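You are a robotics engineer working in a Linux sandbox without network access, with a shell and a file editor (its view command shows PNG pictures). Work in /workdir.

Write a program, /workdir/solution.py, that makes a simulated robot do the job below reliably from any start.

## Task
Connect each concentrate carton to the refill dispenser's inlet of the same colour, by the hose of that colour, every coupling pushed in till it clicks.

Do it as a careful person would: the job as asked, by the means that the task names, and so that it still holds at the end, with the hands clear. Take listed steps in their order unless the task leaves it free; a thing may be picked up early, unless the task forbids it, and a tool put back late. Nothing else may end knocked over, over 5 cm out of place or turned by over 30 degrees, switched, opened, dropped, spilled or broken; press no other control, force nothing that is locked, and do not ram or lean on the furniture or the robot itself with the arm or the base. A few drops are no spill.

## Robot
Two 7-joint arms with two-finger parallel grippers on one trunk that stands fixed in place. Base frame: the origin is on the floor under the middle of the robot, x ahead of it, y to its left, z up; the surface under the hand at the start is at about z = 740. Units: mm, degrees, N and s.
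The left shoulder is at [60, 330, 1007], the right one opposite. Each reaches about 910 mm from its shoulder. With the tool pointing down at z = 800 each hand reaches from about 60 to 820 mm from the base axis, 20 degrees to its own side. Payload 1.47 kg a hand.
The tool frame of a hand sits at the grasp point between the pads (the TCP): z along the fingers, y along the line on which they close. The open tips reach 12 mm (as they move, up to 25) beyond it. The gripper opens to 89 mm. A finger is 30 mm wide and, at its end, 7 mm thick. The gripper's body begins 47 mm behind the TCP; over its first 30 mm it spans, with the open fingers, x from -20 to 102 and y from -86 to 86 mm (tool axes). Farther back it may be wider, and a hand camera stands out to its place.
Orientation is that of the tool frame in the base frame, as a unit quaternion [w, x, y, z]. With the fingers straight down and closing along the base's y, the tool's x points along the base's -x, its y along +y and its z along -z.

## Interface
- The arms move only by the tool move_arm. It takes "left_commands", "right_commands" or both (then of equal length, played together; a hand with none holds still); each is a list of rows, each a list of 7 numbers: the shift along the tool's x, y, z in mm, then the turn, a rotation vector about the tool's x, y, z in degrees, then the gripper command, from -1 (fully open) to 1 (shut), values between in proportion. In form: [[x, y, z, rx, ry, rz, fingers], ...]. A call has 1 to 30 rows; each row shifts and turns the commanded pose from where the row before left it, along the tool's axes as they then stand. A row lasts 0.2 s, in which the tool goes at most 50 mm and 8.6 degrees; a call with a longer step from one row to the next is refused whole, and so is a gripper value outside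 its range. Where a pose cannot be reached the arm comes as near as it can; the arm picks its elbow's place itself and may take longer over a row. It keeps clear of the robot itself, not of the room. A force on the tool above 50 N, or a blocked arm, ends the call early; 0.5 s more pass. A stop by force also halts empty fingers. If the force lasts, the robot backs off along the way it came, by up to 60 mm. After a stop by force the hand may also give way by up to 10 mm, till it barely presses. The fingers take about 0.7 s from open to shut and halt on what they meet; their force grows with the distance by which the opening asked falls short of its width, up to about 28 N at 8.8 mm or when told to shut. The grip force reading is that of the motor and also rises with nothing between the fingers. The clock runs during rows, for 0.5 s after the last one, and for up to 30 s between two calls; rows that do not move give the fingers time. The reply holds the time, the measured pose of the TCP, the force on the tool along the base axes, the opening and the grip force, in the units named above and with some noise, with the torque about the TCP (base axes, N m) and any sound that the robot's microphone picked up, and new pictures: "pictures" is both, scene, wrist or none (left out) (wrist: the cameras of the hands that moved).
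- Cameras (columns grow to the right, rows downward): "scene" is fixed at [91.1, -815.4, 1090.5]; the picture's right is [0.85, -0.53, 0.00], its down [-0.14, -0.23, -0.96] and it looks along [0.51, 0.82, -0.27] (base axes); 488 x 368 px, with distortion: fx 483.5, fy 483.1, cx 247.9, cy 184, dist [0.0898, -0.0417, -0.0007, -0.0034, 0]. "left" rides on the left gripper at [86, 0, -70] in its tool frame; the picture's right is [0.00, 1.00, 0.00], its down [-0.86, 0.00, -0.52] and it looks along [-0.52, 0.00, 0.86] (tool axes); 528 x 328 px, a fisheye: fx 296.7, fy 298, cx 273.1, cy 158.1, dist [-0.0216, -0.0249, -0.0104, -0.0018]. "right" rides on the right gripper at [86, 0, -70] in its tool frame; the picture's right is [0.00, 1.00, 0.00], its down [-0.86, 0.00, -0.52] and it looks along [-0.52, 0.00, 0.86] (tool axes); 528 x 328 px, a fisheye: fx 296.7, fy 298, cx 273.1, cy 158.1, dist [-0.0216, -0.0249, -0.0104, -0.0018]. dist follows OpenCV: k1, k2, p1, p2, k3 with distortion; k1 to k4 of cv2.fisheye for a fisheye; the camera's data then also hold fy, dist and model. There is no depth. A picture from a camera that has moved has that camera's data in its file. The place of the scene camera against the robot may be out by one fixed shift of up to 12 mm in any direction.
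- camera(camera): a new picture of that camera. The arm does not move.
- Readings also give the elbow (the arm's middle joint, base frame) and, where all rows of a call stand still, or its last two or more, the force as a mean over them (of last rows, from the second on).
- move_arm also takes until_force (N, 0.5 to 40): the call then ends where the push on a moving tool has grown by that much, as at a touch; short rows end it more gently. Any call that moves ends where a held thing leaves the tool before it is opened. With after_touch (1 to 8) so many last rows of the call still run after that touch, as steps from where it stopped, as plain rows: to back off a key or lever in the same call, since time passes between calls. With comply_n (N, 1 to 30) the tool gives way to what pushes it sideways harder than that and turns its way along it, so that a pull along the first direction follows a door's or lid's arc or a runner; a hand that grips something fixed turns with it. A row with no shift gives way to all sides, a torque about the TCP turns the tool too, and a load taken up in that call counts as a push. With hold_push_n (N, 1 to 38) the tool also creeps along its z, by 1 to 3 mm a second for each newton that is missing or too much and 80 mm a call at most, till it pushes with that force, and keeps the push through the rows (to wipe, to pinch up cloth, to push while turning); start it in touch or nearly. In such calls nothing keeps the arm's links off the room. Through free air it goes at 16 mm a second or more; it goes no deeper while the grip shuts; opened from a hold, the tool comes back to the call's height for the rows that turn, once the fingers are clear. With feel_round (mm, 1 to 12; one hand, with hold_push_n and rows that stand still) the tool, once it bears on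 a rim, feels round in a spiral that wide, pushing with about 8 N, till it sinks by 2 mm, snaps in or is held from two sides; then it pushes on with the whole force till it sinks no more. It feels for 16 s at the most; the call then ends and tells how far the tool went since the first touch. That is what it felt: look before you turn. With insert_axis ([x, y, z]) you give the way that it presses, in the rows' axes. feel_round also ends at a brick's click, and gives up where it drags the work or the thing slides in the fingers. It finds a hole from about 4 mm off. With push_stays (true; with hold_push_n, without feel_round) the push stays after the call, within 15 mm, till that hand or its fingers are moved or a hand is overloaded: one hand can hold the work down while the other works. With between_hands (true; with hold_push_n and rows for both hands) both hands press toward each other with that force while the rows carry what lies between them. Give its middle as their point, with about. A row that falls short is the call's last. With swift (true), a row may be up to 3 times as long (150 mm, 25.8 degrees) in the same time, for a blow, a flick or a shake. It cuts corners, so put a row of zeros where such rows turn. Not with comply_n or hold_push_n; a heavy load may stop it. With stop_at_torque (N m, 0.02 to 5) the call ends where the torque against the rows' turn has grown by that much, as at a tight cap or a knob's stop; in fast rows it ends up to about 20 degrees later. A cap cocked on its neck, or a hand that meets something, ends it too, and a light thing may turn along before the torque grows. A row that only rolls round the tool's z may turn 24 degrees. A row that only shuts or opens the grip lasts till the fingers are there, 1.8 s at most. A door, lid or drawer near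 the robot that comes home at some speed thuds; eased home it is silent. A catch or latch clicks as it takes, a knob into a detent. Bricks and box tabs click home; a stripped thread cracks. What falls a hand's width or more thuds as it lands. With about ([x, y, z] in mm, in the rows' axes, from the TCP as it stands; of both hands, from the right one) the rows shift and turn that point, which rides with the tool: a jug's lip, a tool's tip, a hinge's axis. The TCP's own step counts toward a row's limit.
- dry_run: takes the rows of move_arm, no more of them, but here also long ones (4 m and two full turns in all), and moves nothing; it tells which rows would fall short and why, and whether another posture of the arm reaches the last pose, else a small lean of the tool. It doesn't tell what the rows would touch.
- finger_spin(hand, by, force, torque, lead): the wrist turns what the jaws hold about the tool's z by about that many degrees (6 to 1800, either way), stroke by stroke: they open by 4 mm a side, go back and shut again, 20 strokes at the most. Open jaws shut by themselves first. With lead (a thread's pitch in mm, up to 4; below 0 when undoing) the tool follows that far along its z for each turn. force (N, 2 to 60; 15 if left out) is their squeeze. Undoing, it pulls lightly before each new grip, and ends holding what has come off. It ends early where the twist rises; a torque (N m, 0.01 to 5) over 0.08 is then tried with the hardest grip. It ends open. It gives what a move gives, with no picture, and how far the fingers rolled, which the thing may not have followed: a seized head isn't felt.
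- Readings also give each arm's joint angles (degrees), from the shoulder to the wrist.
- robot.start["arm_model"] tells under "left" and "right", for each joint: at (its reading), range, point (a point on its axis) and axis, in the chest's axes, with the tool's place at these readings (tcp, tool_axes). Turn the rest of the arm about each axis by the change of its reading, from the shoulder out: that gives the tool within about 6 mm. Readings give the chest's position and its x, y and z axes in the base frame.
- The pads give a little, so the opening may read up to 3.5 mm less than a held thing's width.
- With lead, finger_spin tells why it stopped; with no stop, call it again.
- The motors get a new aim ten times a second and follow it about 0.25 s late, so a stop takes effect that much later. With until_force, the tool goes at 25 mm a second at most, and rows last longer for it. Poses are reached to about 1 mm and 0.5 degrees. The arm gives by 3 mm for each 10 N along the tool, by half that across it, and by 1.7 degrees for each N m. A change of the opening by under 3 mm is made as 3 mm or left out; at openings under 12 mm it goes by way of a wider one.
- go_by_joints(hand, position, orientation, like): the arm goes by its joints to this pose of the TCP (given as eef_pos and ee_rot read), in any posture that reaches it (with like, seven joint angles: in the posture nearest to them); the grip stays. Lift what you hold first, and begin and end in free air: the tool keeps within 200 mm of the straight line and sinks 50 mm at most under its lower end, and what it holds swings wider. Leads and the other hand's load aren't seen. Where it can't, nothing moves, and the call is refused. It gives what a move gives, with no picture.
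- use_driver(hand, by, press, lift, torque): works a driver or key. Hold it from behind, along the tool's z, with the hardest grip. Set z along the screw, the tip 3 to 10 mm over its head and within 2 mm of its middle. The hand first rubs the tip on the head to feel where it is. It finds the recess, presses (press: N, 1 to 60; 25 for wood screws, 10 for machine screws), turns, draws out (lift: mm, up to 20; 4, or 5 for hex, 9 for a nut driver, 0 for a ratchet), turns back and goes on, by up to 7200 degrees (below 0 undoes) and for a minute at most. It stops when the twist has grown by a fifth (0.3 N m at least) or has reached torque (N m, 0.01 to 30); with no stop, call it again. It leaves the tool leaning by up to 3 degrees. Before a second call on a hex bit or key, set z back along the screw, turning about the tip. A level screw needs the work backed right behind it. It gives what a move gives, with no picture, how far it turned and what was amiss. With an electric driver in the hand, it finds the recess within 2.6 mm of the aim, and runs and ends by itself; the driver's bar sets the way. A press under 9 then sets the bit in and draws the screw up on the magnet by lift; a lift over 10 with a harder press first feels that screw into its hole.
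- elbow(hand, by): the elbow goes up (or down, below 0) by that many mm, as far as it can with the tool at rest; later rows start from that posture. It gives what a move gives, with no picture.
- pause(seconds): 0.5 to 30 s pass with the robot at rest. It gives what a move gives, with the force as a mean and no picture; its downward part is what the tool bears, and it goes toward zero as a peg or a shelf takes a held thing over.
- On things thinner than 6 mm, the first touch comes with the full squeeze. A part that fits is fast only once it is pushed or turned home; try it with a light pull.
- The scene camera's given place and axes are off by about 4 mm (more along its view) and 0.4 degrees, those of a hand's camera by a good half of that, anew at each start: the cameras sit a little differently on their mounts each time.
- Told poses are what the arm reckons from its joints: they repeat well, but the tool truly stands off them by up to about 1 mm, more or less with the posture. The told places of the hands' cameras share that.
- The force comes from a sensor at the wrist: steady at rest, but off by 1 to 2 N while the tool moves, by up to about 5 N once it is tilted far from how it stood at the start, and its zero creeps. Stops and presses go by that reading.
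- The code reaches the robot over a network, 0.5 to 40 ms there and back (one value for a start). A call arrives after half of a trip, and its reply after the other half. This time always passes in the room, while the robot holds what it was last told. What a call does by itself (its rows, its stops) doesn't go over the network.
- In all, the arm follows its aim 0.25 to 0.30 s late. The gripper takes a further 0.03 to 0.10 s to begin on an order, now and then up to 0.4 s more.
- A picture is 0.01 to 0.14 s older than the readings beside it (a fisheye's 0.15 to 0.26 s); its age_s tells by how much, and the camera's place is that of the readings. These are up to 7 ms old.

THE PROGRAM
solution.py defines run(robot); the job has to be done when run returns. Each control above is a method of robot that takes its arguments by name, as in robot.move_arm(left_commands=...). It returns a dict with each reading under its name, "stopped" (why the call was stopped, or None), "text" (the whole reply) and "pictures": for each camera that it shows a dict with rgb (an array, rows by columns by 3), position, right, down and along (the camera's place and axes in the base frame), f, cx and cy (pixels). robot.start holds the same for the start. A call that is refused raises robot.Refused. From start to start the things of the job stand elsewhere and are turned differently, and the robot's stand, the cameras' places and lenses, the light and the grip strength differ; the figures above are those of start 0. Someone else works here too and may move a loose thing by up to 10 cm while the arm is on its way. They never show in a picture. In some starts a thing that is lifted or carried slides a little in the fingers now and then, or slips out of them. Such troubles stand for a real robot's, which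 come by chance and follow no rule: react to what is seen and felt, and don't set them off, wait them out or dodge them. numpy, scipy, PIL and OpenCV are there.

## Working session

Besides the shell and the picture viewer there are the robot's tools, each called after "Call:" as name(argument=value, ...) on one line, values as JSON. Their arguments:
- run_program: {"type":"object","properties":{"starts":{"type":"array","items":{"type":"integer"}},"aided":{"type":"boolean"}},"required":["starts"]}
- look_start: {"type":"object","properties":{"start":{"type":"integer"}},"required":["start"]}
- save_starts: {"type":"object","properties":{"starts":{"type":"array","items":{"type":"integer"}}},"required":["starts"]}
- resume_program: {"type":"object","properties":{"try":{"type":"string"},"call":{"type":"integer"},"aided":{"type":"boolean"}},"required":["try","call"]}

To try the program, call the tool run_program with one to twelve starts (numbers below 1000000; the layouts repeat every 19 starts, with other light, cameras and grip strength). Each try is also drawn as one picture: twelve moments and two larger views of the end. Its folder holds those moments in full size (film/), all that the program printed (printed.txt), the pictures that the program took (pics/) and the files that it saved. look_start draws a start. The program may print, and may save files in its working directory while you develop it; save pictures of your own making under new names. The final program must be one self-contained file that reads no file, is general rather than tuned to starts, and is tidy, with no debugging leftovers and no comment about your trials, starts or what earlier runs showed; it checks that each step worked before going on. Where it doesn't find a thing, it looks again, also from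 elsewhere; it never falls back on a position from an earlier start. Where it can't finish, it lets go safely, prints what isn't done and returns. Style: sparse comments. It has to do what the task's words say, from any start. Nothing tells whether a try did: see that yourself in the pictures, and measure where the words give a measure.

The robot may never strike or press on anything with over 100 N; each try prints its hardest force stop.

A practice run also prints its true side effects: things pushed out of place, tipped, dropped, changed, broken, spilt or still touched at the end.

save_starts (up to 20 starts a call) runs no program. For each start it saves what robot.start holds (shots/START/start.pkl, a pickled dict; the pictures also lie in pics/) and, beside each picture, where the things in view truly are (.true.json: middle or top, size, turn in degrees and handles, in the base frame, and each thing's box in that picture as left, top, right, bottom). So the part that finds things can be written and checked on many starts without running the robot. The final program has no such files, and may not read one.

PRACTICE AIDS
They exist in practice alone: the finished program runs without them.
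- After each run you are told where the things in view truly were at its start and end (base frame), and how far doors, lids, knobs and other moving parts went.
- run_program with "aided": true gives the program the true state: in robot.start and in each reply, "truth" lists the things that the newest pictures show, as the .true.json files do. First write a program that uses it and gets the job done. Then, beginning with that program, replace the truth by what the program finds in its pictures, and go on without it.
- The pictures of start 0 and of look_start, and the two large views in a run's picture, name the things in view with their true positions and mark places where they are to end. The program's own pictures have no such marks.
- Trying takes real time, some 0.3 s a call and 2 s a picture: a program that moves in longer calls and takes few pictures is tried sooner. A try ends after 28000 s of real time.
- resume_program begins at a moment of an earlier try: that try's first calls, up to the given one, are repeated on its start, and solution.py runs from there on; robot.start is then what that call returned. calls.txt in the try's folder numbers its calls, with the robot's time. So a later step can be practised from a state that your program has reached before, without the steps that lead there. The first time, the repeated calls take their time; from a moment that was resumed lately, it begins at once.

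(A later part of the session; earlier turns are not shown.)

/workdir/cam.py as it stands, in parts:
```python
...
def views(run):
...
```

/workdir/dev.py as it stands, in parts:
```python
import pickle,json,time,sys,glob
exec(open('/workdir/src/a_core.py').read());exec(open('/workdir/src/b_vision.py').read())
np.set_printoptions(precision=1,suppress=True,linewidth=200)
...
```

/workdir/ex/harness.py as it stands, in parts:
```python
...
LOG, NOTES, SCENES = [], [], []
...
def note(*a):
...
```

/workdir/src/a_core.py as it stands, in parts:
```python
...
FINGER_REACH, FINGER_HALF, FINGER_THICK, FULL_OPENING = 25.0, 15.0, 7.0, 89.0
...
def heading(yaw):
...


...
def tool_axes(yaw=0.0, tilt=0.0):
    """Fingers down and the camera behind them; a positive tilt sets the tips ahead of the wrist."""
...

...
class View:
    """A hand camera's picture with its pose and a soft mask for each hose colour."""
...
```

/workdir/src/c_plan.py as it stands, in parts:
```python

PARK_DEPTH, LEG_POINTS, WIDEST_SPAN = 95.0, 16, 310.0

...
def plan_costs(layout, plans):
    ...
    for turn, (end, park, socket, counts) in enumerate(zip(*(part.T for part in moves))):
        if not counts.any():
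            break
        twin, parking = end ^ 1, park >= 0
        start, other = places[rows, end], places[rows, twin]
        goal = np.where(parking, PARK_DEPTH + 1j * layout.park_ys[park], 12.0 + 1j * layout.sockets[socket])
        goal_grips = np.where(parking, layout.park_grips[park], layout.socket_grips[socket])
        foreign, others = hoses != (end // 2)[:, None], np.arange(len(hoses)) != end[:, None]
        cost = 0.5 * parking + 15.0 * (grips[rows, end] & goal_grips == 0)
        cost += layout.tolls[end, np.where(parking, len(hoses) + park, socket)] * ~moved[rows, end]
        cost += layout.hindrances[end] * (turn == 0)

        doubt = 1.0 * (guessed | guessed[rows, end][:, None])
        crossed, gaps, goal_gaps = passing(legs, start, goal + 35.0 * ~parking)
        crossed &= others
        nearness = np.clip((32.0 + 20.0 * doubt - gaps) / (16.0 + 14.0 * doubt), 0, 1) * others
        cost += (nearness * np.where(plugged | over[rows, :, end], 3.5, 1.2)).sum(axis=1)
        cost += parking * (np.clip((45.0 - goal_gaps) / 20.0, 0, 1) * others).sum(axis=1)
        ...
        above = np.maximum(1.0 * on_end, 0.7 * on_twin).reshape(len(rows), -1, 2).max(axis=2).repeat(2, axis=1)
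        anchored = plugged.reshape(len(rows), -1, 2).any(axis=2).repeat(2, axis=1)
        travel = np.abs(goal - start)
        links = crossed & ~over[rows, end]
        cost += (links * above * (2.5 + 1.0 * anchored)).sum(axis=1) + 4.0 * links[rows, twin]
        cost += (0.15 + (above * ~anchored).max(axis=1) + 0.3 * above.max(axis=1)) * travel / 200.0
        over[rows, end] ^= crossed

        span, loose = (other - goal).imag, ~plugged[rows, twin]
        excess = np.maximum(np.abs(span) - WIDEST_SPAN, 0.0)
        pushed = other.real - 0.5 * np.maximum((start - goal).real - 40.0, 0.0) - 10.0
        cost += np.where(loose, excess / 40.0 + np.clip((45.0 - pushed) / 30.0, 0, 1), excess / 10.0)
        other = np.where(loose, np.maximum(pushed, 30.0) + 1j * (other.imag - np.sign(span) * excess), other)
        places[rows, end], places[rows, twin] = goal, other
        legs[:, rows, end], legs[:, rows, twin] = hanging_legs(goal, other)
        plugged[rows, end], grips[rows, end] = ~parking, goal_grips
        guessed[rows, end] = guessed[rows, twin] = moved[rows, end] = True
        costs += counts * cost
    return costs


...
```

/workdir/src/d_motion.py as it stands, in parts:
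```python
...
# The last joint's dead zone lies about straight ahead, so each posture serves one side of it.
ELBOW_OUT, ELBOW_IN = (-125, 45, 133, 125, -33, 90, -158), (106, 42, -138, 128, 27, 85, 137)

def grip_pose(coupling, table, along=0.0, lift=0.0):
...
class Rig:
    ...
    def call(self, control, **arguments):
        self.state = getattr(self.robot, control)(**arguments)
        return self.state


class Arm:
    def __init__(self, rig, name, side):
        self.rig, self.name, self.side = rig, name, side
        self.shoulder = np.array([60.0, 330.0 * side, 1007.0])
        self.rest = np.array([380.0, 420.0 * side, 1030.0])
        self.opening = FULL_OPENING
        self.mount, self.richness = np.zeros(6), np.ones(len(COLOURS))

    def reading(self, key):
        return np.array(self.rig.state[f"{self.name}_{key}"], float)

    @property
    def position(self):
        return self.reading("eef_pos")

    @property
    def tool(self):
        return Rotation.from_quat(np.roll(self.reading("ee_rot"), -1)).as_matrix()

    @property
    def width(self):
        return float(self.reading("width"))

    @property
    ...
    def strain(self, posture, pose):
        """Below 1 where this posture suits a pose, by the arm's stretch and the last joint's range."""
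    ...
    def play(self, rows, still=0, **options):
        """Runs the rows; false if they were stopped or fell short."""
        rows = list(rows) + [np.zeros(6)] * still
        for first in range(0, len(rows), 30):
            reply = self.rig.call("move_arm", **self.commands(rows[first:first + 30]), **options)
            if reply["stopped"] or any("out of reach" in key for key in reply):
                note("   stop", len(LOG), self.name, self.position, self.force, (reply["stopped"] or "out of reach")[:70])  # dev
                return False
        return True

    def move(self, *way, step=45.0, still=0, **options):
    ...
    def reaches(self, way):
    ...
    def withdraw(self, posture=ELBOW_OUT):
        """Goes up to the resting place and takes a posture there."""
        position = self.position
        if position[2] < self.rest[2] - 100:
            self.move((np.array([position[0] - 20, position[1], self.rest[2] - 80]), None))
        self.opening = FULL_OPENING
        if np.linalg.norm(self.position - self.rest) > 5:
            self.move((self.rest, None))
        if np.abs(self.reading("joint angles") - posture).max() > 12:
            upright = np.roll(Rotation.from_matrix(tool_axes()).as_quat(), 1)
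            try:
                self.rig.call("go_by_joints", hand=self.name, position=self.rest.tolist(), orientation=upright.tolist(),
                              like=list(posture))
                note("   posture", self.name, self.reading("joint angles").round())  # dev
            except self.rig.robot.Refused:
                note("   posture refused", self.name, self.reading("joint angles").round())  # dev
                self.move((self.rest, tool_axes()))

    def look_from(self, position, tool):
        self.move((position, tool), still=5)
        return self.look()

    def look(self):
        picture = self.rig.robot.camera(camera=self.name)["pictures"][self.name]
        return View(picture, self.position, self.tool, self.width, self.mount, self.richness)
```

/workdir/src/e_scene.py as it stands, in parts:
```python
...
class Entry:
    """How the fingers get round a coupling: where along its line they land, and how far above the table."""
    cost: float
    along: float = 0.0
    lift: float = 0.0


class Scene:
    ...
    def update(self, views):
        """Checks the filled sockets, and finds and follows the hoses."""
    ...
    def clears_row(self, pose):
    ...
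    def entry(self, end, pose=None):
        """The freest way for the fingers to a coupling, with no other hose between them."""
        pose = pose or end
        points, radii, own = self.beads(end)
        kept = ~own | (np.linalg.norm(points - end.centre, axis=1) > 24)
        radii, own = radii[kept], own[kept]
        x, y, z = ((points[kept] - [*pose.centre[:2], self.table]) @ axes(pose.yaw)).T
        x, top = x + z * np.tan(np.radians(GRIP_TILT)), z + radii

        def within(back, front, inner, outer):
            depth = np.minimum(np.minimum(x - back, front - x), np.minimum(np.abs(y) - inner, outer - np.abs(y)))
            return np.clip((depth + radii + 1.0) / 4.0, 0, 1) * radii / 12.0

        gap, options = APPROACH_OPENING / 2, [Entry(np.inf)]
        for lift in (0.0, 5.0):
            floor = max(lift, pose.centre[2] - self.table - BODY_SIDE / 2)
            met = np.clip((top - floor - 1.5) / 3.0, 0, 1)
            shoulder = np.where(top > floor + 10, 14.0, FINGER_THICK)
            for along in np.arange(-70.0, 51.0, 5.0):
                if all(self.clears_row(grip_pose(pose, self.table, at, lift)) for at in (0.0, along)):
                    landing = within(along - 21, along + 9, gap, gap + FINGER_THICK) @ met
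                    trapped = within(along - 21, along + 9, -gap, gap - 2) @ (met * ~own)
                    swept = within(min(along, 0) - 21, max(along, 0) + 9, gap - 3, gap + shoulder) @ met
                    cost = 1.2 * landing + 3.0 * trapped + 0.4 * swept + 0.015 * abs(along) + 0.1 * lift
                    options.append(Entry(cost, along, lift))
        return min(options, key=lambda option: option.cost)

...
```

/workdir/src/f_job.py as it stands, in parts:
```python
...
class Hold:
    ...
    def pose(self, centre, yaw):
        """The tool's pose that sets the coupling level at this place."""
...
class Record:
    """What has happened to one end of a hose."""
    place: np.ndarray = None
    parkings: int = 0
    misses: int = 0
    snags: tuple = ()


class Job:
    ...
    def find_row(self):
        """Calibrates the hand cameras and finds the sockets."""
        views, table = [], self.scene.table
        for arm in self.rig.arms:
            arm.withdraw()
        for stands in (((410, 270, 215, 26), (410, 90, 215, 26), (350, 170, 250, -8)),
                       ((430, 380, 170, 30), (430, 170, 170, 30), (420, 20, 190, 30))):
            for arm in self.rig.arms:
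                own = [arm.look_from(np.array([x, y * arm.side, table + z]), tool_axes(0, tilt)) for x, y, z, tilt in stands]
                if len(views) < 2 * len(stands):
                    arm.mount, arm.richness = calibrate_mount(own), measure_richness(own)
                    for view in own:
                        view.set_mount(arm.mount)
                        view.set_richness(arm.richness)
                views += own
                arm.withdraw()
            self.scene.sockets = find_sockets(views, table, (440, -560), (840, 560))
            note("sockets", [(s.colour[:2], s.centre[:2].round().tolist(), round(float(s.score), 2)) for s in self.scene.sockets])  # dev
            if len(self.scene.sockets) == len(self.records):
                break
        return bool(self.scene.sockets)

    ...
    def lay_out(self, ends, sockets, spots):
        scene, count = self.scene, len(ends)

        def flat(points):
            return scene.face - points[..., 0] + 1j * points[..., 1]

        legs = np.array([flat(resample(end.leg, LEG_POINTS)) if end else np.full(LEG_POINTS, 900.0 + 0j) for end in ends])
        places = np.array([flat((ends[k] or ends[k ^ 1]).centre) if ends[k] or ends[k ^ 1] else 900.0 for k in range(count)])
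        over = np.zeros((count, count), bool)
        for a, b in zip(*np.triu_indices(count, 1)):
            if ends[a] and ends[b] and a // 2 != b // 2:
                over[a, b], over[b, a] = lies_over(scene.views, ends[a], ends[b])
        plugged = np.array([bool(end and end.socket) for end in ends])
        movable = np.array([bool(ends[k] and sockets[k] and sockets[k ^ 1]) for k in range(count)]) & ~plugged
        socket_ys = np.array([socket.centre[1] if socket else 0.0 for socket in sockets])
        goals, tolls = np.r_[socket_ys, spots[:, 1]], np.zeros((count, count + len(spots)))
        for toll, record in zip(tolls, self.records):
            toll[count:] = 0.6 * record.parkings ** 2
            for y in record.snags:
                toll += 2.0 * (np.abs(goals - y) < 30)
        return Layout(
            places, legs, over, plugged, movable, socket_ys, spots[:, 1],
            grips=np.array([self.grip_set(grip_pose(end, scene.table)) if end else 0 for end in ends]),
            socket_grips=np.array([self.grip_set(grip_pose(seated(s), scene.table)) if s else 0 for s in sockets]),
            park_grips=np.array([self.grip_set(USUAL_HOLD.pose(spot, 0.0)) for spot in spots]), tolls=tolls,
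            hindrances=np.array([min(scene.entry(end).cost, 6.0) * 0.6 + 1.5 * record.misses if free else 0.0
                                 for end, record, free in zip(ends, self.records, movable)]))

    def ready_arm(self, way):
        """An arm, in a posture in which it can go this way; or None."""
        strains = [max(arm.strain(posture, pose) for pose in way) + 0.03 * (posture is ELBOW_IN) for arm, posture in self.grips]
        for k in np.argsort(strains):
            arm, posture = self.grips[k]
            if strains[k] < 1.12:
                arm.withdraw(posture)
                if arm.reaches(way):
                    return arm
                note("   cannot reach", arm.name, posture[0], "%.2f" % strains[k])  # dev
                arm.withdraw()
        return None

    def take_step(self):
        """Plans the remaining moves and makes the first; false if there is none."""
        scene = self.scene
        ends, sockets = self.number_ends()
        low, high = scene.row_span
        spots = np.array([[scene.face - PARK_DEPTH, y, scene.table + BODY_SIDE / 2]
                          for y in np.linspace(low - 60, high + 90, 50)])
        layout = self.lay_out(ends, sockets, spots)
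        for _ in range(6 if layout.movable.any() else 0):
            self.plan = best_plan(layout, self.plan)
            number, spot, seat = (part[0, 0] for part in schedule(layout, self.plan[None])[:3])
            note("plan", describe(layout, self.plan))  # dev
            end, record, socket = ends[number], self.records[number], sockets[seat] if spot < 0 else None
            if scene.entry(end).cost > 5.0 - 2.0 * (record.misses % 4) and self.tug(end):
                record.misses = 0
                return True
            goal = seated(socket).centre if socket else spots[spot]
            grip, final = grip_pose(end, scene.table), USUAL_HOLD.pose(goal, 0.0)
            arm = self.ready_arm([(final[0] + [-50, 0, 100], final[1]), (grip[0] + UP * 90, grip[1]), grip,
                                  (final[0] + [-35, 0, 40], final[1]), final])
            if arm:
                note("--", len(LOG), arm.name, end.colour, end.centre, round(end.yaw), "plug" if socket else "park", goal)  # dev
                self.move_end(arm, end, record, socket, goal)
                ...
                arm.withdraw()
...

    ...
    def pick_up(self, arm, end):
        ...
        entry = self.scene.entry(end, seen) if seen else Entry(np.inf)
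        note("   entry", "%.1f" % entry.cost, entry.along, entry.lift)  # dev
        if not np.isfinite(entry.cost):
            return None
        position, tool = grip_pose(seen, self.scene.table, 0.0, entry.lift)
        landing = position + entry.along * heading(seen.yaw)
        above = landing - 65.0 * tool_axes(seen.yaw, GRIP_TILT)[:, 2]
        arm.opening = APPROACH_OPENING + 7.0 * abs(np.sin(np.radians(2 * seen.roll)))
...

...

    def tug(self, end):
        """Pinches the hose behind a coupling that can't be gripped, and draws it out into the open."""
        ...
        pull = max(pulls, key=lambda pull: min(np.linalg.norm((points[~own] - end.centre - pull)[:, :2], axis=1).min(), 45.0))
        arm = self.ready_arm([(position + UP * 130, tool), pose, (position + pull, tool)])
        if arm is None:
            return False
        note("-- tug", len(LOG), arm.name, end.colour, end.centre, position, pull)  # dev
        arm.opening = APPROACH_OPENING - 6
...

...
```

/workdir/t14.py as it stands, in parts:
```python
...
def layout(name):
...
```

```bash
cd /workdir && python - <<'EOF'
import re
def sub(path, old, new, count=1):
    s = open(path).read(); assert s.count(old) >= 1, (path, old); open(path, 'w').write(s.replace(old, new, count))
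D, C, E, F = ('src/%s.py' % n for n in ('d_motion', 'c_plan', 'e_scene', 'f_job'))
sub(D, "ELBOW_OUT, ELBOW_IN = (-125, 45, 133, 125, -33, 90, -158), (106, 42, -138, 128, 27, 85, 137)",
       "ELBOW_OUT, ELBOW_IN = (50, -48, -46, 131, -33, 87, -163), (-59, -36, 34, 133, 19, 79, 145)")
sub(D, '''        self.state = getattr(self.robot, control)(**arguments)
        return self.state
''', '''        self.state = getattr(self.robot, control)(**arguments)
        return self.state

    def play(self, rows_by_arm, still=0, **options):
        """Runs rows of one or both arms together; false if they were stopped or fell short."""
        count = max(map(len, rows_by_arm.values())) + still
        for first in range(0, count, 30):
            commands = {}
            for arm, rows in rows_by_arm.items():
                commands.update(arm.commands((list(rows) + [np.zeros(6)] * count)[first:min(first + 30, count)]))
            reply = self.call("move_arm", **commands, **options)
            if reply["stopped"] or any("out of reach" in key for key in reply):
                note("   stop", len(LOG), *[(a.name, a.position, a.force) for a in rows_by_arm], (reply["stopped"] or "out of reach")[:70])  # dev
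                return False
        return True

    def look_from(self, poses):
        """A view from the camera of each of these arms, at its pose."""
        if self.play({arm: arm.rows([pose]) for arm, pose in poses.items()}, still=5, pictures="wrist"):
            if all(arm.name in self.state["pictures"] for arm in poses):
                return [arm.view() for arm in poses]
        self.play({arm: [] for arm in poses}, still=4)
        return [arm.look() for arm in poses]

    def withdraw(self):
        self.play({arm: arm.rows([(arm.rest, tool_axes())]) for arm in self.arms})
''')
sub(D, '''        """Runs the rows; false if they were stopped or fell short."""
        rows = list(rows) + [np.zeros(6)] * still
        for first in range(0, len(rows), 30):
            reply = self.rig.call("move_arm", **self.commands(rows[first:first + 30]), **options)
            if reply["stopped"] or any("out of reach" in key for key in reply):
                note("   stop", len(LOG), self.name, self.position, self.force, (reply["stopped"] or "out of reach")[:70])  # dev
                return False
        return True
''', '''        return self.rig.play({self: rows}, still, **options)
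''')
sub(D, "posture).max() > 12:", "posture).max() > 25:")
sub(D, '''                note("   posture", self.name, self.reading("joint angles").round())  # dev
''', '')
sub(D, '''        self.move((position, tool), still=5)
        return self.look()

    def look(self):
        picture = self.rig.robot.camera(camera=self.name)["pictures"][self.name]
        return View(picture, self.position, self.tool, self.width, self.mount, self.richness)''',
'''        return self.rig.look_from({self: (position, tool)})[0]

    def look(self):
        return self.view(self.rig.robot.camera(camera=self.name))

    def view(self, reply=None):
        picture = (reply or self.rig.state)["pictures"][self.name]
        return View(picture, self.position, self.tool, self.width, self.mount, self.richness)''')

sub(F, '''        for arm in self.rig.arms:
            for back, out, tilt in ((210, 270, -14), (100, 250, -8), (100, 80, -8), (210, 70, -14)):
                position = [scene.face - back, np.mean(scene.row_span) + (out + aside) * arm.side, scene.table + 250]
                views.append(arm.look_from(np.array(position), tool_axes(0, tilt)))
            arm.withdraw()
''', '''        for back, shift, tilt in ((210, -100, -14), (100, -85, -8), (100, 85, -8), (210, 100, -14)):
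            middle = np.array([scene.face - back, np.mean(scene.row_span) + shift, scene.table + 250])
            views += self.rig.look_from({arm: (middle + [0, (170 + aside) * arm.side, 0], tool_axes(0, tilt))
                                         for arm in self.rig.arms})
        self.rig.withdraw()
''')

# planner
sub(C, "PARK_DEPTH, LEG_POINTS, WIDEST_SPAN = 95.0, 16, 310.0", "PARK_DEPTH, LEG_POINTS, WIDEST_SPAN = 95.0, 16, 305.0")
sub(C, '''        cost = 0.5 * parking + 15.0 * (grips[rows, end] & goal_grips == 0)
''', '''        loose = ~plugged[rows, twin]
        regrip = grips[rows, end] & layout.socket_grips[socket] == 0
        cost = parking * (0.9 + 5.0 * ((np.abs(goal - start) < 40.0) & ~regrip))
        cost += 15.0 * (grips[rows, end] & goal_grips == 0)
''')
sub(C, '''        span, loose = (other - goal).imag, ~plugged[rows, twin]
        excess = np.maximum(np.abs(span) - WIDEST_SPAN, 0.0)
        pushed = other.real - 0.5 * np.maximum((start - goal).real - 40.0, 0.0) - 10.0
        cost += np.where(loose, excess / 40.0 + np.clip((45.0 - pushed) / 30.0, 0, 1), excess / 10.0)
        other = np.where(loose, np.maximum(pushed, 30.0) + 1j * (other.imag - np.sign(span) * excess), other)
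''', '''        span = (other - goal).imag
        excess = np.abs(span) - np.clip(np.abs(span), 75.0, WIDEST_SPAN)
        pushed = other.real - 0.55 * (start - goal).real * np.clip((280.0 - np.abs(span)) / 100.0, 0, 1)
        cost += np.where(loose, np.abs(excess) / 40.0 + np.clip((48.0 - pushed) / 18.0, 0, 1.5), excess.clip(0) / 10.0)
        other = np.where(loose, np.maximum(pushed, 28.0) + 1j * (other.imag - np.sign(span) * excess), other)
''')
sub(C, '''        loose = ~plugged[rows, twin]
        regrip''', '''        loose, apart = ~plugged[rows, twin], (goal - other).imag
        sprung = 72.0 + 1j * (other.imag + np.sign(apart) * np.clip(0.8 * np.abs(apart) + 25.0, 70.0, 235.0))
        goal = np.where(parking & ~loose, sprung, goal)
        regrip''')
sub(C, "        cost += 15.0 * (grips", "        cost += 15.0 * (grips")
sub(F, "toll[count:] = 0.6 * record.parkings ** 2", "toll[count:] = 0.8 * record.parkings ** 2")
EOF
sed -n 55,112p src/c_plan.py; cat t19.py; cat build.sh
```

```text
    wanted = (plans[..., :2] <= plans[..., 1:2]) & layout.movable[:, None]
    order = np.argsort(np.where(wanted, plans[..., :2], 9.0).reshape(len(plans), -1), axis=1, kind="stable")
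    ends = order // 2
    spots = np.clip(plans[rows, ends, 2] * len(layout.park_ys), 0, len(layout.park_ys) - 1).astype(int)
    swaps = (plans[:, ::2, 3] > 0.5) & ~layout.plugged.reshape(-1, 2).any(axis=1)
    sockets = (np.arange(count) ^ swaps.repeat(2, axis=1))[rows, ends]
    return ends, np.where(order % 2, -1, spots), sockets, wanted.reshape(len(plans), -1)[rows, order]


def plan_costs(layout, plans):
    """Plays many plans on a simple model: a carried end passes over what it crosses and drags its hose behind."""
    moves = schedule(layout, plans)
    rows = np.arange(len(moves[0]))
    places, over, plugged, grips = (
        np.repeat(part[None], len(rows), axis=0) for part in (layout.places, layout.over, layout.plugged, layout.grips))
    legs = np.repeat(layout.legs.T[:, None].astype("c8"), len(rows), axis=1)
    guessed, moved, costs = np.zeros_like(plugged), np.zeros_like(plugged), np.zeros(len(rows))
    hoses = np.arange(len(layout.places)) // 2
    for turn, (end, park, socket, counts) in enumerate(zip(*(part.T for part in moves))):
        if not counts.any():
            break
        twin, parking = end ^ 1, park >= 0
        start, other = places[rows, end], places[rows, twin]
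        goal = np.where(parking, PARK_DEPTH + 1j * layout.park_ys[park], 12.0 + 1j * layout.sockets[socket])
        goal_grips = np.where(parking, layout.park_grips[park], layout.socket_grips[socket])
        foreign, others = hoses != (end // 2)[:, None], np.arange(len(hoses)) != end[:, None]
        loose, apart = ~plugged[rows, twin], (goal - other).imag
        sprung = 72.0 + 1j * (other.imag + np.sign(apart) * np.clip(0.8 * np.abs(apart) + 25.0, 70.0, 235.0))
        goal = np.where(parking & ~loose, sprung, goal)
        regrip = grips[rows, end] & layout.socket_grips[socket] == 0
        cost = parking * (0.9 + 5.0 * ((np.abs(goal - start) < 40.0) & ~regrip))
        cost += 15.0 * (grips[rows, end] & goal_grips == 0)
        cost += layout.tolls[end, np.where(parking, len(hoses) + park, socket)] * ~moved[rows, end]
        cost += layout.hindrances[end] * (turn == 0)

        doubt = 1.0 * (guessed | guessed[rows, end][:, None])
        crossed, gaps, goal_gaps = passing(legs, start, goal + 35.0 * ~parking)
        crossed &= others
        nearness = np.clip((32.0 + 20.0 * doubt - gaps) / (16.0 + 14.0 * doubt), 0, 1) * others
        cost += (nearness * np.where(plugged | over[rows, :, end], 3.5, 1.2)).sum(axis=1)
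        cost += parking * (np.clip((45.0 - goal_gaps) / 20.0, 0, 1) * others).sum(axis=1)

        on_end, on_twin = over[rows, :, end] & foreign, over[rows, :, twin] & foreign
        above = np.maximum(1.0 * on_end, 0.7 * on_twin).reshape(len(rows), -1, 2).max(axis=2).repeat(2, axis=1)
        anchored = plugged.reshape(len(rows), -1, 2).any(axis=2).repeat(2, axis=1)
        travel = np.abs(goal - start)
        links = crossed & ~over[rows, end]
        cost += (links * above * (2.5 + 1.0 * anchored)).sum(axis=1) + 4.0 * links[rows, twin]
        cost += (0.15 + (above * ~anchored).max(axis=1) + 0.3 * above.max(axis=1)) * travel / 200.0
        over[rows, end] ^= crossed

        span = (other - goal).imag
        excess = np.abs(span) - np.clip(np.abs(span), 75.0, WIDEST_SPAN)
        pushed = other.real - 0.55 * (start - goal).real * np.clip((280.0 - np.abs(span)) / 100.0, 0, 1)
        cost += np.where(loose, np.abs(excess) / 40.0 + np.clip((48.0 - pushed) / 18.0, 0, 1.5), excess.clip(0) / 10.0)
        other = np.where(loose, np.maximum(pushed, 28.0) + 1j * (other.imag - np.sign(span) * excess), other)
        places[rows, end], places[rows, twin] = goal, other
        legs[:, rows, end], legs[:, rows, twin] = hanging_legs(goal, other)
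import solution as S,pickle,sys,time,numpy as np
REL=dict(yellow=(-80,-250),green=(0,-160),blue=(250,-40),purple=(340,40),pink=(160,80))
class R:
    start={};Refused=Exception
for name in sys.argv[1:]:
    M,g=pickle.load(open(f'cache/{name}.pkl','rb'));V=[S.View(*a,*M[h]) for h,a,t,i in g]
    face=max(v.tcp[0] for v in V)+100;c=np.mean([v.tcp[1] for v in V])-45
    J=S.Job(R);sc=J.scene;sc.sockets=[S.Socket(col,np.array([face,c+y,780.])) for col in REL for y in REL[col]]
    for s in sc.sockets:
        s.filled=any(t['name']==s.colour+' hose coupling' and np.linalg.norm(t['centre']-s.centre)<25 for _,_,T,_ in g for t in T)
    t=time.time();sc.update(V);t1=time.time()
    J.ready_arm=lambda way:None
    S.NOTES.clear();ends,sockets=J.number_ends();low,high=sc.row_span
    spots=np.array([[face-95,y,749] for y in np.linspace(low-60,high+90,50)]);Y=J.lay_out(ends,sockets,spots);t2=time.time()
    p=S.best_plan(Y)
    print(name,'%.0f %.0f %.0f'%(t1-t,t2-t1,time.time()-t2),' '.join("%s(%d,%d)%d/%.1f/%d g%x"%(e.colour[:2],face-e.centre[0],e.centre[1],e.yaw,e.score,len(e.leg),k) for e,k in zip(ends,Y.grips) if e and not e.socket),Y.socket_grips)
    print('   ',S.describe(Y,p),[(e.colour[:2],round(n.cost,1),n.along,n.lift,sc.pinch_pose(e) is not None) for e in ends if e and not e.socket for n in [sc.entry(e)] if n.cost>.3])
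cd /workdir && cat src/[a-z]_*.py ex/harness.py > solution.py && python3 -c "import solution"
```

```bash
cd /workdir && cat > ed.py <<'EOF'
A, B, C, D, E, F = ('/workdir/src/%s.py' % n for n in ('a_core', 'b_vision', 'c_plan', 'd_motion', 'e_scene', 'f_job'))
def sub(path, old, new):
    s = open(path).read(); assert s.count(old) == 1, (path, s.count(old), old); open(path, 'w').write(s.replace(old, new))
EOF
python - <<'EOF'
from ed import *
sub(C, '''        cost += 15.0 * (grips[rows, end] & goal_grips == 0)
''', '''        cost += 15.0 * (grips[rows, end] & goal_grips == 0) + (parking & ~loose) * (np.abs(apart) - 260.0).clip(0) / 10.0
''')
sub(E, '''    """How the fingers get round a coupling: where along its line they land, and how far above the table."""
    cost: float
    along: float = 0.0
    lift: float = 0.0
''', '''    """How the fingers get round a coupling: where along its line they land and shut, and how far above the table."""
    cost: float
    landing: float = 0.0
    seat: float = 0.0
    lift: float = 0.0
''')
sub(E, '''            for along in np.arange(-70.0, 51.0, 5.0):
                if all(self.clears_row(grip_pose(pose, self.table, at, lift)) for at in (0.0, along)):
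                    landing = within(along - 21, along + 9, gap, gap + FINGER_THICK) @ met
                    trapped = within(along - 21, along + 9, -gap, gap - 2) @ (met * ~own)
                    swept = within(min(along, 0) - 21, max(along, 0) + 9, gap - 3, gap + shoulder) @ met
                    cost = 1.2 * landing + 3.0 * trapped + 0.4 * swept + 0.015 * abs(along) + 0.1 * lift
                    options.append(Entry(cost, along, lift))
''', '''            clear = [at for at in np.arange(-70.0, 51.0, 5.0) if self.clears_row(grip_pose(pose, self.table, at, lift))]
            for seat in {0.0, -5.0}.intersection(clear):
                for along in clear:
                    landing = within(along - 21, along + 9, gap, gap + FINGER_THICK) @ met
                    trapped = within(along - 21, along + 9, -gap, gap - 2) @ (met * ~own)
                    swept = within(min(along, seat) - 21, max(along, seat) + 9, gap - 3, gap + shoulder) @ met
                    cost = 1.2 * landing + 3.0 * trapped + 0.4 * swept + 0.015 * abs(along) + 0.1 * (lift - seat)
                    options.append(Entry(cost, along, seat, lift))
''')
sub(F, '''entry.cost, entry.along, entry.lift)''', '''entry.cost, entry.landing, entry.seat, entry.lift)''')
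sub(F, '''        position, tool = grip_pose(seen, self.scene.table, 0.0, entry.lift)
        landing = position + entry.along * heading(seen.yaw)
''', '''        position, tool = grip_pose(seen, self.scene.table, entry.seat, entry.lift)
        landing = position + (entry.landing - entry.seat) * heading(seen.yaw)
''')
sub(F, '''    misses: int = 0
    snags: tuple = ()
''', '''    tugs: int = 0
    misses: int = 0
    snags: tuple = ()
    grip: tuple = None
''')
sub(F, '''    def ready_arm(self, way):
        """An arm, in a posture in which it can go this way; or None."""
        strains = [max(arm.strain(posture, pose) for pose in way) + 0.03 * (posture is ELBOW_IN) for arm, posture in self.grips]
        for k in np.argsort(strains):
            arm, posture = self.grips[k]
            if strains[k] < 1.12:
                arm.withdraw(posture)
                if arm.reaches(way):
                    return arm
''', '''    def ready_arm(self, way, record):
        """An arm, in a posture in which it can go this way, and after a miss rather another; or None."""
        strains = [max(arm.strain(posture, pose) for pose in way) + 0.03 * (posture is ELBOW_IN) for arm, posture in self.grips]
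        for k in np.argsort(np.add(strains, [0.2 * (record.misses > 0 and grip is record.grip) for grip in self.grips])):
            arm, posture = self.grips[k]
            if strains[k] < 1.12:
                arm.withdraw(posture)
                if arm.reaches(way):
                    record.grip = self.grips[k]
                    return arm
''')
sub(F, '''        layout = self.lay_out(ends, sockets, spots)
        for _''', '''        layout = self.lay_out(ends, sockets, spots)
        for end, record, movable in zip(ends, self.records, layout.movable):
            if movable and record.tugs < 2 and np.isinf(scene.entry(end).cost) and self.tug(end, record):
                return True
        for _''')
sub(F, '''(record.misses % 4) and self.tug(end):
                record.misses = 0
                return True
''', '''(record.misses % 4) and self.tug(end, record):
                return True
''')
sub(F, '''(final[0] + [-35, 0, 40], final[1]), final])''', '''(final[0] + [-35, 0, 40], final[1]), final], record)''')
sub(F, "    def tug(self, end):", "    def tug(self, end, record):")
sub(F, '''pose, (position + pull, tool)])
        if arm is None:
            return False
''', '''pose, (position + pull, tool)], record)
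        if arm is None:
            return False
        record.tugs, record.misses = record.tugs + 1, 0
''')
sub(F, '''            else:
                return False
        return arm.width > 15
''', '''            else:
                return False
        note("   carried", arm.force - rest)  # dev
        return arm.width > 15
''')
s=open('t19.py').read().replace("n.along,n.lift","n.landing,n.seat,n.lift"); open('t19.py','w').write(s)
EOF
sh build.sh; ls cache | head -40 | tr '\n' ' '; OMP_NUM_THREADS=1 python t19.py 010_start0_0 010_start7_0 010_start15_0
```

```text
010_start0_0.pkl 010_start0_1.pkl 010_start0_10.pkl 010_start0_11.pkl 010_start0_12.pkl 010_start0_13.pkl 010_start0_14.pkl 010_start0_15.pkl 010_start0_2.pkl 010_start0_3.pkl 010_start0_4.pkl 010_start0_5.pkl 010_start0_6.pkl 010_start0_7.pkl 010_start0_8.pkl 010_start0_9.pkl 010_start15_0.pkl 010_start15_1.pkl 010_start15_10.pkl 010_start15_11.pkl 010_start15_12.pkl 010_start15_13.pkl 010_start15_14.pkl 010_start15_15.pkl 010_start15_2.pkl 010_start15_3.pkl 010_start15_4.pkl 010_start15_5.pkl 010_start15_6.pkl 010_start15_7.pkl 010_start15_8.pkl 010_start15_9.pkl 010_start7_0.pkl 010_start7_1.pkl 010_start7_10.pkl 010_start7_11.pkl 010_start7_12.pkl 010_start7_13.pkl 010_start7_14.pkl 010_start7_15.pkl 010_start0_0 4 0 6 pi(78,-25)-6/1.0/30 gb pi(88,-104)-7/1.0/30 gf pu(115,134)1/1.0/30 gb pu(109,55)1/1.0/30 gb bl(171,181)-20/1.0/22 gb bl(227,71)-38/1.0/19 gb gr(135,-289)6/0.9/25 g5 gr(126,-370)4/1.0/27 g5 ye(68,-165)6/0.9/30 g7 ye(57,-245)5/0.9/30 g5 [15 15 10 15 11  7  7  5  5  5]
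    9.3 pi1~53 bl1~325 pi2>-24 pu1~189 gr1>-104 ye2~-323 bl1>145 pu2>-64 ye1>-184 gr2>-264 ye2>-354 bl2>-144 pi1>55 pu1>235 | bl2/pu1 |  []
010_start7_0 5 0 6 pi(65,86)-2/0.9/30 gb pi(88,28)1/1.0/30 gf pu(86,124)0/1.0/30 gb pu(83,68)5/1.0/30 gf bl(64,324)8/0.9/30 ga bl(55,243)6/1.0/30 ga gr(84,-231)-22/1.0/30 g5 gr(115,-304)-24/1.0/30 g5 ye(59,-71)-25/1.0/30 gb ye(89,-136)-27/0.9/30 gb [10 15 10 15 10 15 15  5 15  5]
    9.2 bl2~212 pu1>334 pu2~303 pi1>154 pi2>74 ye1>-85 bl2>-45 gr1>-5 pu2>34 ye2>-255 gr2>-165 bl1>244 | pi2/ye1 pu2/pi1 pu2/pi2 | pi1:2.2 pu2:1.4 [('pi', np.float64(3.7), np.float64(35.0), np.float64(0.0), 0.0, True), ('pu', np.float64(2.4), np.float64(-40.0), np.float64(-5.0), 0.0, True)]
010_start15_0 5 0 6 pi(45,58)-13/1.0/30 gb pi(72,-14)-15/0.9/30 gb pu(131,243)40/1.0/26 g7 pu(90,154)10/1.0/26 gb bl(65,414)-10/0.9/30 ga bl(83,336)-13/1.0/30 ga gr(114,-226)-38/0.9/30 gb gr(158,-286)-36/1.0/30 gb ye(93,-38)21/0.7/30 g7 ye(78,-56)40/0.7/30 g7 [11 11 10 11 11  7  3  7  7  5]
    12.7 pu2~214 gr1~-132 ye2>-253 pi1>156 ye1~-223 pu2>36 pi2>76 bl2>-43 bl1>246 pu1>336 gr1>-3 ye1>-83 gr2>-163 | pu2/pi1 ye1/gr1 ye2/gr1 | pi2:2.2 ye1:1.6 ye2:2.0 [('pi', np.float64(3.6), np.float64(-35.0), np.float64(0.0), 0.0, True), ('ye', np.float64(2.7), np.float64(-20.0), np.float64(-5.0), 5.0, True), ('ye', np.float64(3.3), np.float64(-25.0), np.float64(0.0), 5.0, True)]
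```

Call:
run_program(starts=[7,1,2,3,4,5], aided=true)

```text
start 7: the program ran to its end; ended at 1566 s after 792 calls; force stops 0; side effects: none; picture: runs/015_start7/film.png
truly, at the start (base frame, mm): purple hose middle [479.0, 92.0, 746.0]; purple hose coupling middle [612.0, 125.0, 749.0], turned -91.0 degrees; purple hose coupling middle [615.0, 69.0, 749.0], turned -84.0 degrees; blue hose middle [505.0, 268.0, 744.0]; blue hose coupling middle [635.0, 324.0, 749.0], turned -83.0 degrees; blue hose coupling middle [644.0, 245.0, 749.0], turned -83.0 degrees; pink hose middle [488.0, 66.0, 746.0]; pink hose coupling middle [634.0, 88.0, 749.0], turned -93.0 degrees; pink hose coupling middle [611.0, 30.0, 749.0], turned -87.0 degrees; green hose middle [473.0, -215.0, 744.0]; green hose coupling middle [582.0, -305.0, 749.0], turned -113.0 degrees; green hose coupling middle [614.0, -231.0, 749.0], turned -113.0 degrees; yellow hose middle [503.0, -43.0, 744.0]; yellow hose coupling middle [608.0, -137.0, 749.0], turned -118.0 degrees; yellow hose coupling middle [639.0, -72.0, 749.0], turned -116.0 degrees
truly, at the end (base frame, mm): purple hose middle [572.0, 185.0, 766.0]; purple hose coupling middle [689.0, 335.0, 780.0], turned -89.0 degrees; purple hose coupling middle [689.0, 35.0, 781.0], turned -90.0 degrees; blue hose middle [570.0, 102.0, 764.0]; blue hose coupling middle [689.0, 244.0, 780.0], turned -89.0 degrees; blue hose coupling middle [689.0, -44.0, 780.0], turned -92.0 degrees; pink hose middle [557.0, 104.0, 758.0]; pink hose coupling middle [689.0, 155.0, 780.0], turned -90.0 degrees; pink hose coupling middle [689.0, 75.0, 780.0], turned -90.0 degrees; green hose middle [557.0, -84.0, 758.0]; green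 hose coupling middle [689.0, -165.0, 780.0], turned -91.0 degrees; green hose coupling middle [689.0, -5.0, 780.0], turned -90.0 degrees; yellow hose middle [557.0, -169.0, 761.0]; yellow hose coupling middle [689.0, -255.0, 780.0], turned -90.0 degrees; yellow hose coupling middle [688.0, -85.0, 780.0], turned -89.0 degrees; bleach carton middle [783.0, 335.0, 790.0], turned -90.0 degrees

start 1: the program ran to its end; ended at 2599 s after 1343 calls; force stops 0; side effects: none; picture: runs/015_start1/film.png
truly, at the start (base frame, mm): purple hose middle [363.0, 212.0, 744.0]; purple hose coupling middle [504.0, 219.0, 749.0], turned -103.0 degrees; purple hose coupling middle [485.0, 142.0, 749.0], turned -104.0 degrees; blue hose middle [313.0, 250.0, 746.0]; blue hose coupling middle [392.0, 370.0, 749.0], turned -47.0 degrees; blue hose coupling middle [421.0, 326.0, 750.0], turned -38.0 degrees; pink hose middle [342.0, 3.0, 746.0]; pink hose coupling middle [457.0, 94.0, 749.0], turned -67.0 degrees; pink hose coupling middle [475.0, 19.0, 749.0], turned -63.0 degrees; green hose middle [315.0, -149.0, 744.0]; green hose coupling middle [389.0, -256.0, 749.0], turned -123.0 degrees; green hose coupling middle [454.0, -208.0, 749.0], turned -126.0 degrees; yellow hose middle [306.0, -102.0, 748.0]; yellow hose coupling middle [435.0, -82.0, 750.0], turned -66.0 degrees; yellow hose coupling middle [436.0, -52.0, 750.0], turned -82.0 degrees; whitener carton middle [633.0, -165.0, 790.0], turned -90.0 degrees
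truly, at the end (base frame, mm): purple hose middle [422.0, 185.0, 763.0]; purple hose coupling middle [538.0, 339.0, 780.0], turned -86.0 degrees; purple hose coupling middle [539.0, 36.0, 780.0], turned -92.0 degrees; blue hose middle [421.0, 101.0, 764.0]; blue hose coupling middle [539.0, 245.0, 780.0], turned -88.0 degrees; blue hose coupling middle [539.0, -44.0, 780.0], turned -92.0 degrees; pink hose middle [427.0, 56.0, 764.0]; pink hose coupling middle [539.0, 155.0, 780.0], turned -88.0 degrees; pink hose coupling middle [539.0, 75.0, 780.0], turned -89.0 degrees; green hose middle [398.0, -84.0, 757.0]; green hose coupling middle [516.0, -177.0, 780.0], turned -82.0 degrees; green hose coupling middle [539.0, -5.0, 779.0], turned -89.0 degrees; yellow hose middle [420.0, -122.0, 763.0]; yellow hose coupling middle [534.0, -260.0, 780.0], turned -104.0 degrees; yellow hose coupling middle [539.0, -84.0, 780.0], turned -92.0 degrees; bleach carton middle [632.0, 343.0, 790.0], turned -87.0 degrees

start 2: the program ran to its end; ended at 1213 s after 634 calls; force stops 0; side effects: none; picture: runs/015_start2/film.png
truly, at the start (base frame, mm): purple hose middle [365.0, 107.0, 744.0]; purple hose coupling middle [487.0, 178.0, 749.0], turned -76.0 degrees; purple hose coupling middle [506.0, 100.0, 749.0], turned -76.0 degrees; blue hose middle [404.0, 249.0, 744.0]; blue hose coupling middle [519.0, 331.0, 749.0], turned -71.0 degrees; blue hose coupling middle [545.0, 256.0, 749.0], turned -71.0 degrees; pink hose middle [404.0, -27.0, 744.0]; pink hose coupling middle [544.0, 11.0, 749.0], turned -89.0 degrees; pink hose coupling middle [534.0, -64.0, 749.0], turned -89.0 degrees; green hose middle [336.0, -207.0, 745.0]; green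 hose coupling middle [472.0, -238.0, 749.0], turned -87.0 degrees; green hose coupling middle [472.0, -165.0, 749.0], turned -88.0 degrees; yellow hose middle [358.0, -183.0, 744.0]; yellow hose coupling middle [506.0, -175.0, 749.0], turned -73.0 degrees; yellow hose coupling middle [468.0, -117.0, 749.0], turned -81.0 degrees; whitener carton middle [683.0, -215.0, 790.0], turned -90.0 degrees
truly, at the end (base frame, mm): purple hose middle [473.0, 137.0, 763.0]; purple hose coupling middle [589.0, 285.0, 780.0], turned -89.0 degrees; purple hose coupling middle [589.0, -15.0, 780.0], turned -92.0 degrees; blue hose middle [470.0, 51.0, 766.0]; blue hose coupling middle [589.0, 195.0, 780.0], turned -90.0 degrees; blue hose coupling middle [589.0, -95.0, 780.0], turned -92.0 degrees; pink hose middle [457.0, 53.0, 758.0]; pink hose coupling middle [589.0, 105.0, 780.0], turned -90.0 degrees; pink hose coupling middle [589.0, 25.0, 780.0], turned -89.0 degrees; green hose middle [457.0, -134.0, 758.0]; green hose coupling middle [590.0, -215.0, 780.0], turned -90.0 degrees; green hose coupling middle [588.0, -55.0, 780.0], turned -89.0 degrees; yellow hose middle [457.0, -218.0, 761.0]; yellow hose coupling middle [590.0, -305.0, 780.0], turned -90.0 degrees; yellow hose coupling middle [589.0, -135.0, 780.0], turned -89.0 degrees; sweeper wheel middle [590.0, 632.0, 770.0], turned -90.0 degrees

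start 3: the program ran to its end; ended at 1293 s after 676 calls; force stops 0; side effects: none; picture: runs/015_start3/film.png
truly, at the start (base frame, mm): purple hose middle [273.0, 68.0, 744.0]; purple hose coupling middle [403.0, 124.0, 749.0], turned -83.0 degrees; purple hose coupling middle [413.0, 45.0, 749.0], turned -83.0 degrees; blue hose middle [316.0, 305.0, 744.0]; blue hose coupling middle [436.0, 379.0, 749.0], turned -75.0 degrees; blue hose coupling middle [457.0, 301.0, 749.0], turned -75.0 degrees; pink hose middle [356.0, 57.0, 745.0]; pink hose coupling middle [494.0, 97.0, 749.0], turned -96.0 degrees; pink hose coupling middle [486.0, 17.0, 749.0], turned -96.0 degrees; green hose middle [329.0, -209.0, 744.0]; green hose coupling middle [441.0, -288.0, 749.0], turned -109.0 degrees; green hose coupling middle [475.0, -215.0, 749.0], turned -106.0 degrees; yellow hose middle [354.0, -78.0, 744.0]; yellow hose coupling middle [493.0, -115.0, 749.0], turned -89.0 degrees; yellow hose coupling middle [486.0, -35.0, 749.0], turned -88.0 degrees; floor cleaner carton middle [632.0, 245.0, 790.0], turned -90.0 degrees
truly, at the end (base frame, mm): purple hose middle [423.0, 186.0, 759.0]; purple hose coupling middle [539.0, 335.0, 780.0], turned -89.0 degrees; purple hose coupling middle [538.0, 36.0, 780.0], turned -91.0 degrees; blue hose middle [421.0, 100.0, 759.0]; blue hose coupling middle [539.0, 245.0, 780.0], turned -88.0 degrees; blue hose coupling middle [539.0, -44.0, 780.0], turned -92.0 degrees; pink hose middle [439.0, 61.0, 779.0]; pink hose coupling middle [539.0, 155.0, 780.0], turned -89.0 degrees; pink hose coupling middle [539.0, 76.0, 780.0], turned -90.0 degrees; green hose middle [406.0, -85.0, 762.0];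 green hose coupling middle [539.0, -165.0, 780.0], turned -90.0 degrees; green hose coupling middle [539.0, -5.0, 780.0], turned -89.0 degrees; yellow hose middle [407.0, -168.0, 759.0]; yellow hose coupling middle [539.0, -255.0, 780.0], turned -90.0 degrees; yellow hose coupling middle [538.0, -84.0, 780.0], turned -90.0 degrees; bleach carton middle [633.0, 335.0, 790.0], turned -90.0 degrees

start 4: the program ran to its end; ended at 2645 s after 1350 calls; force stops 0; side effects: none; picture: runs/015_start4/film.png
truly, at the start (base frame, mm): purple hose middle [460.0, -19.0, 745.0]; purple hose coupling middle [545.0, 95.0, 749.0], turned -51.0 degrees; purple hose coupling middle [585.0, 37.0, 749.0], turned -50.0 degrees; blue hose middle [414.0, 295.0, 744.0]; blue hose coupling middle [550.0, 258.0, 749.0], turned -122.0 degrees; blue hose coupling middle [508.0, 190.0, 749.0], turned -122.0 degrees; pink hose middle [438.0, -92.0, 745.0]; pink hose coupling middle [557.0, -132.0, 750.0], turned -123.0 degrees; pink hose coupling middle [569.0, -101.0, 749.0], turned -82.0 degrees; green hose middle [409.0, -280.0, 745.0]; green hose coupling middle [517.0, -382.0, 749.0], turned -120.0 degrees; green hose coupling middle [539.0, -306.0, 749.0], turned -124.0 degrees; yellow hose middle [406.0, -251.0, 751.0]; yellow hose coupling middle [541.0, -265.0, 750.0], turned 79.0 degrees; yellow hose coupling middle [529.0, -224.0, 749.0], turned 112.0 degrees; whitener carton middle [733.0, -265.0, 790.0], turned -90.0 degrees
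truly, at the end (base frame, mm): purple hose middle [475.0, 57.0, 773.0]; purple hose coupling middle [634.0, 175.0, 780.0], turned -69.0 degrees; purple hose coupling middle [557.0, -70.0, 780.0], turned -90.0 degrees; blue hose middle [415.0, -178.0, 761.0]; blue hose coupling middle [463.0, -45.0, 780.0], turned -17.0 degrees; blue hose coupling middle [554.0, -149.0, 779.0], turned -91.0 degrees; pink hose middle [503.0, -72.0, 779.0]; pink hose coupling middle [558.0, -31.0, 781.0], turned -87.0 degrees; pink hose coupling middle [632.0, 31.0, 780.0], turned -80.0 degrees; green hose middle [475.0, -238.0, 766.0]; green hose coupling middle [635.0, -298.0, 780.0], turned -80.0 degrees; green hose coupling middle [556.0, -110.0, 780.0], turned -90.0 degrees; yellow hose middle [445.0, -212.0, 762.0]; yellow hose coupling middle [520.0, -102.0, 750.0], turned 134.0 degrees; yellow hose coupling middle [554.0, -189.0, 780.0], turned 88.0 degrees; sweeper wheel middle [640.0, 582.0, 770.0], turned -90.0 degrees
Not done: 1 of the yellow hose's two couplings not clicked in.

start 5: the program ran to its end; ended at 1241 s after 683 calls; force stops 1, the hardest at 70 N; side effects: none; picture: runs/015_start5/film.png
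truly, at the start (base frame, mm): purple hose middle [353.0, 211.0, 745.0]; purple hose coupling middle [492.0, 211.0, 749.0], turned -108.0 degrees; purple hose coupling middle [473.0, 135.0, 749.0], turned -105.0 degrees; blue hose middle [300.0, 312.0, 745.0]; blue hose coupling middle [422.0, 380.0, 749.0], turned -75.0 degrees; blue hose coupling middle [428.0, 339.0, 749.0], turned -61.0 degrees; pink hose middle [311.0, 61.0, 744.0]; pink hose coupling middle [451.0, 80.0, 749.0], turned -99.0 degrees; pink hose coupling middle [439.0, 1.0, 749.0], turned -99.0 degrees; green hose middle [318.0, -149.0, 744.0]; green hose coupling middle [453.0, -190.0, 749.0], turned -90.0 degrees; green hose coupling middle [454.0, -110.0, 749.0], turned -91.0 degrees; yellow hose middle [311.0, -102.0, 745.0]; yellow hose coupling middle [446.0, -145.0, 749.0], turned -91.0 degrees; yellow hose coupling middle [447.0, -65.0, 749.0], turned -91.0 degrees; floor cleaner carton middle [632.0, 245.0, 790.0], turned -90.0 degrees
truly, at the end (base frame, mm): purple hose middle [423.0, 186.0, 763.0]; purple hose coupling middle [538.0, 338.0, 780.0], turned -88.0 degrees; purple hose coupling middle [539.0, 35.0, 780.0], turned -90.0 degrees; blue hose middle [421.0, 100.0, 765.0]; blue hose coupling middle [539.0, 245.0, 780.0], turned -89.0 degrees; blue hose coupling middle [539.0, -45.0, 780.0], turned -92.0 degrees; pink hose middle [407.0, 101.0, 758.0]; pink hose coupling middle [539.0, 155.0, 780.0], turned -90.0 degrees; pink hose coupling middle [539.0, 75.0, 780.0], turned -89.0 degrees; green hose middle [407.0, -83.0, 760.0]; green hose coupling middle [539.0, -165.0, 780.0], turned -91.0 degrees; green hose coupling middle [539.0, -6.0, 780.0], turned -89.0 degrees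; yellow hose middle [408.0, -174.0, 760.0]; yellow hose coupling middle [539.0, -260.0, 780.0], turned -90.0 degrees; yellow hose coupling middle [539.0, -86.0, 780.0], turned -89.0 degrees; bleach carton middle [633.0, 340.0, 790.0], turned -89.0 degrees
```

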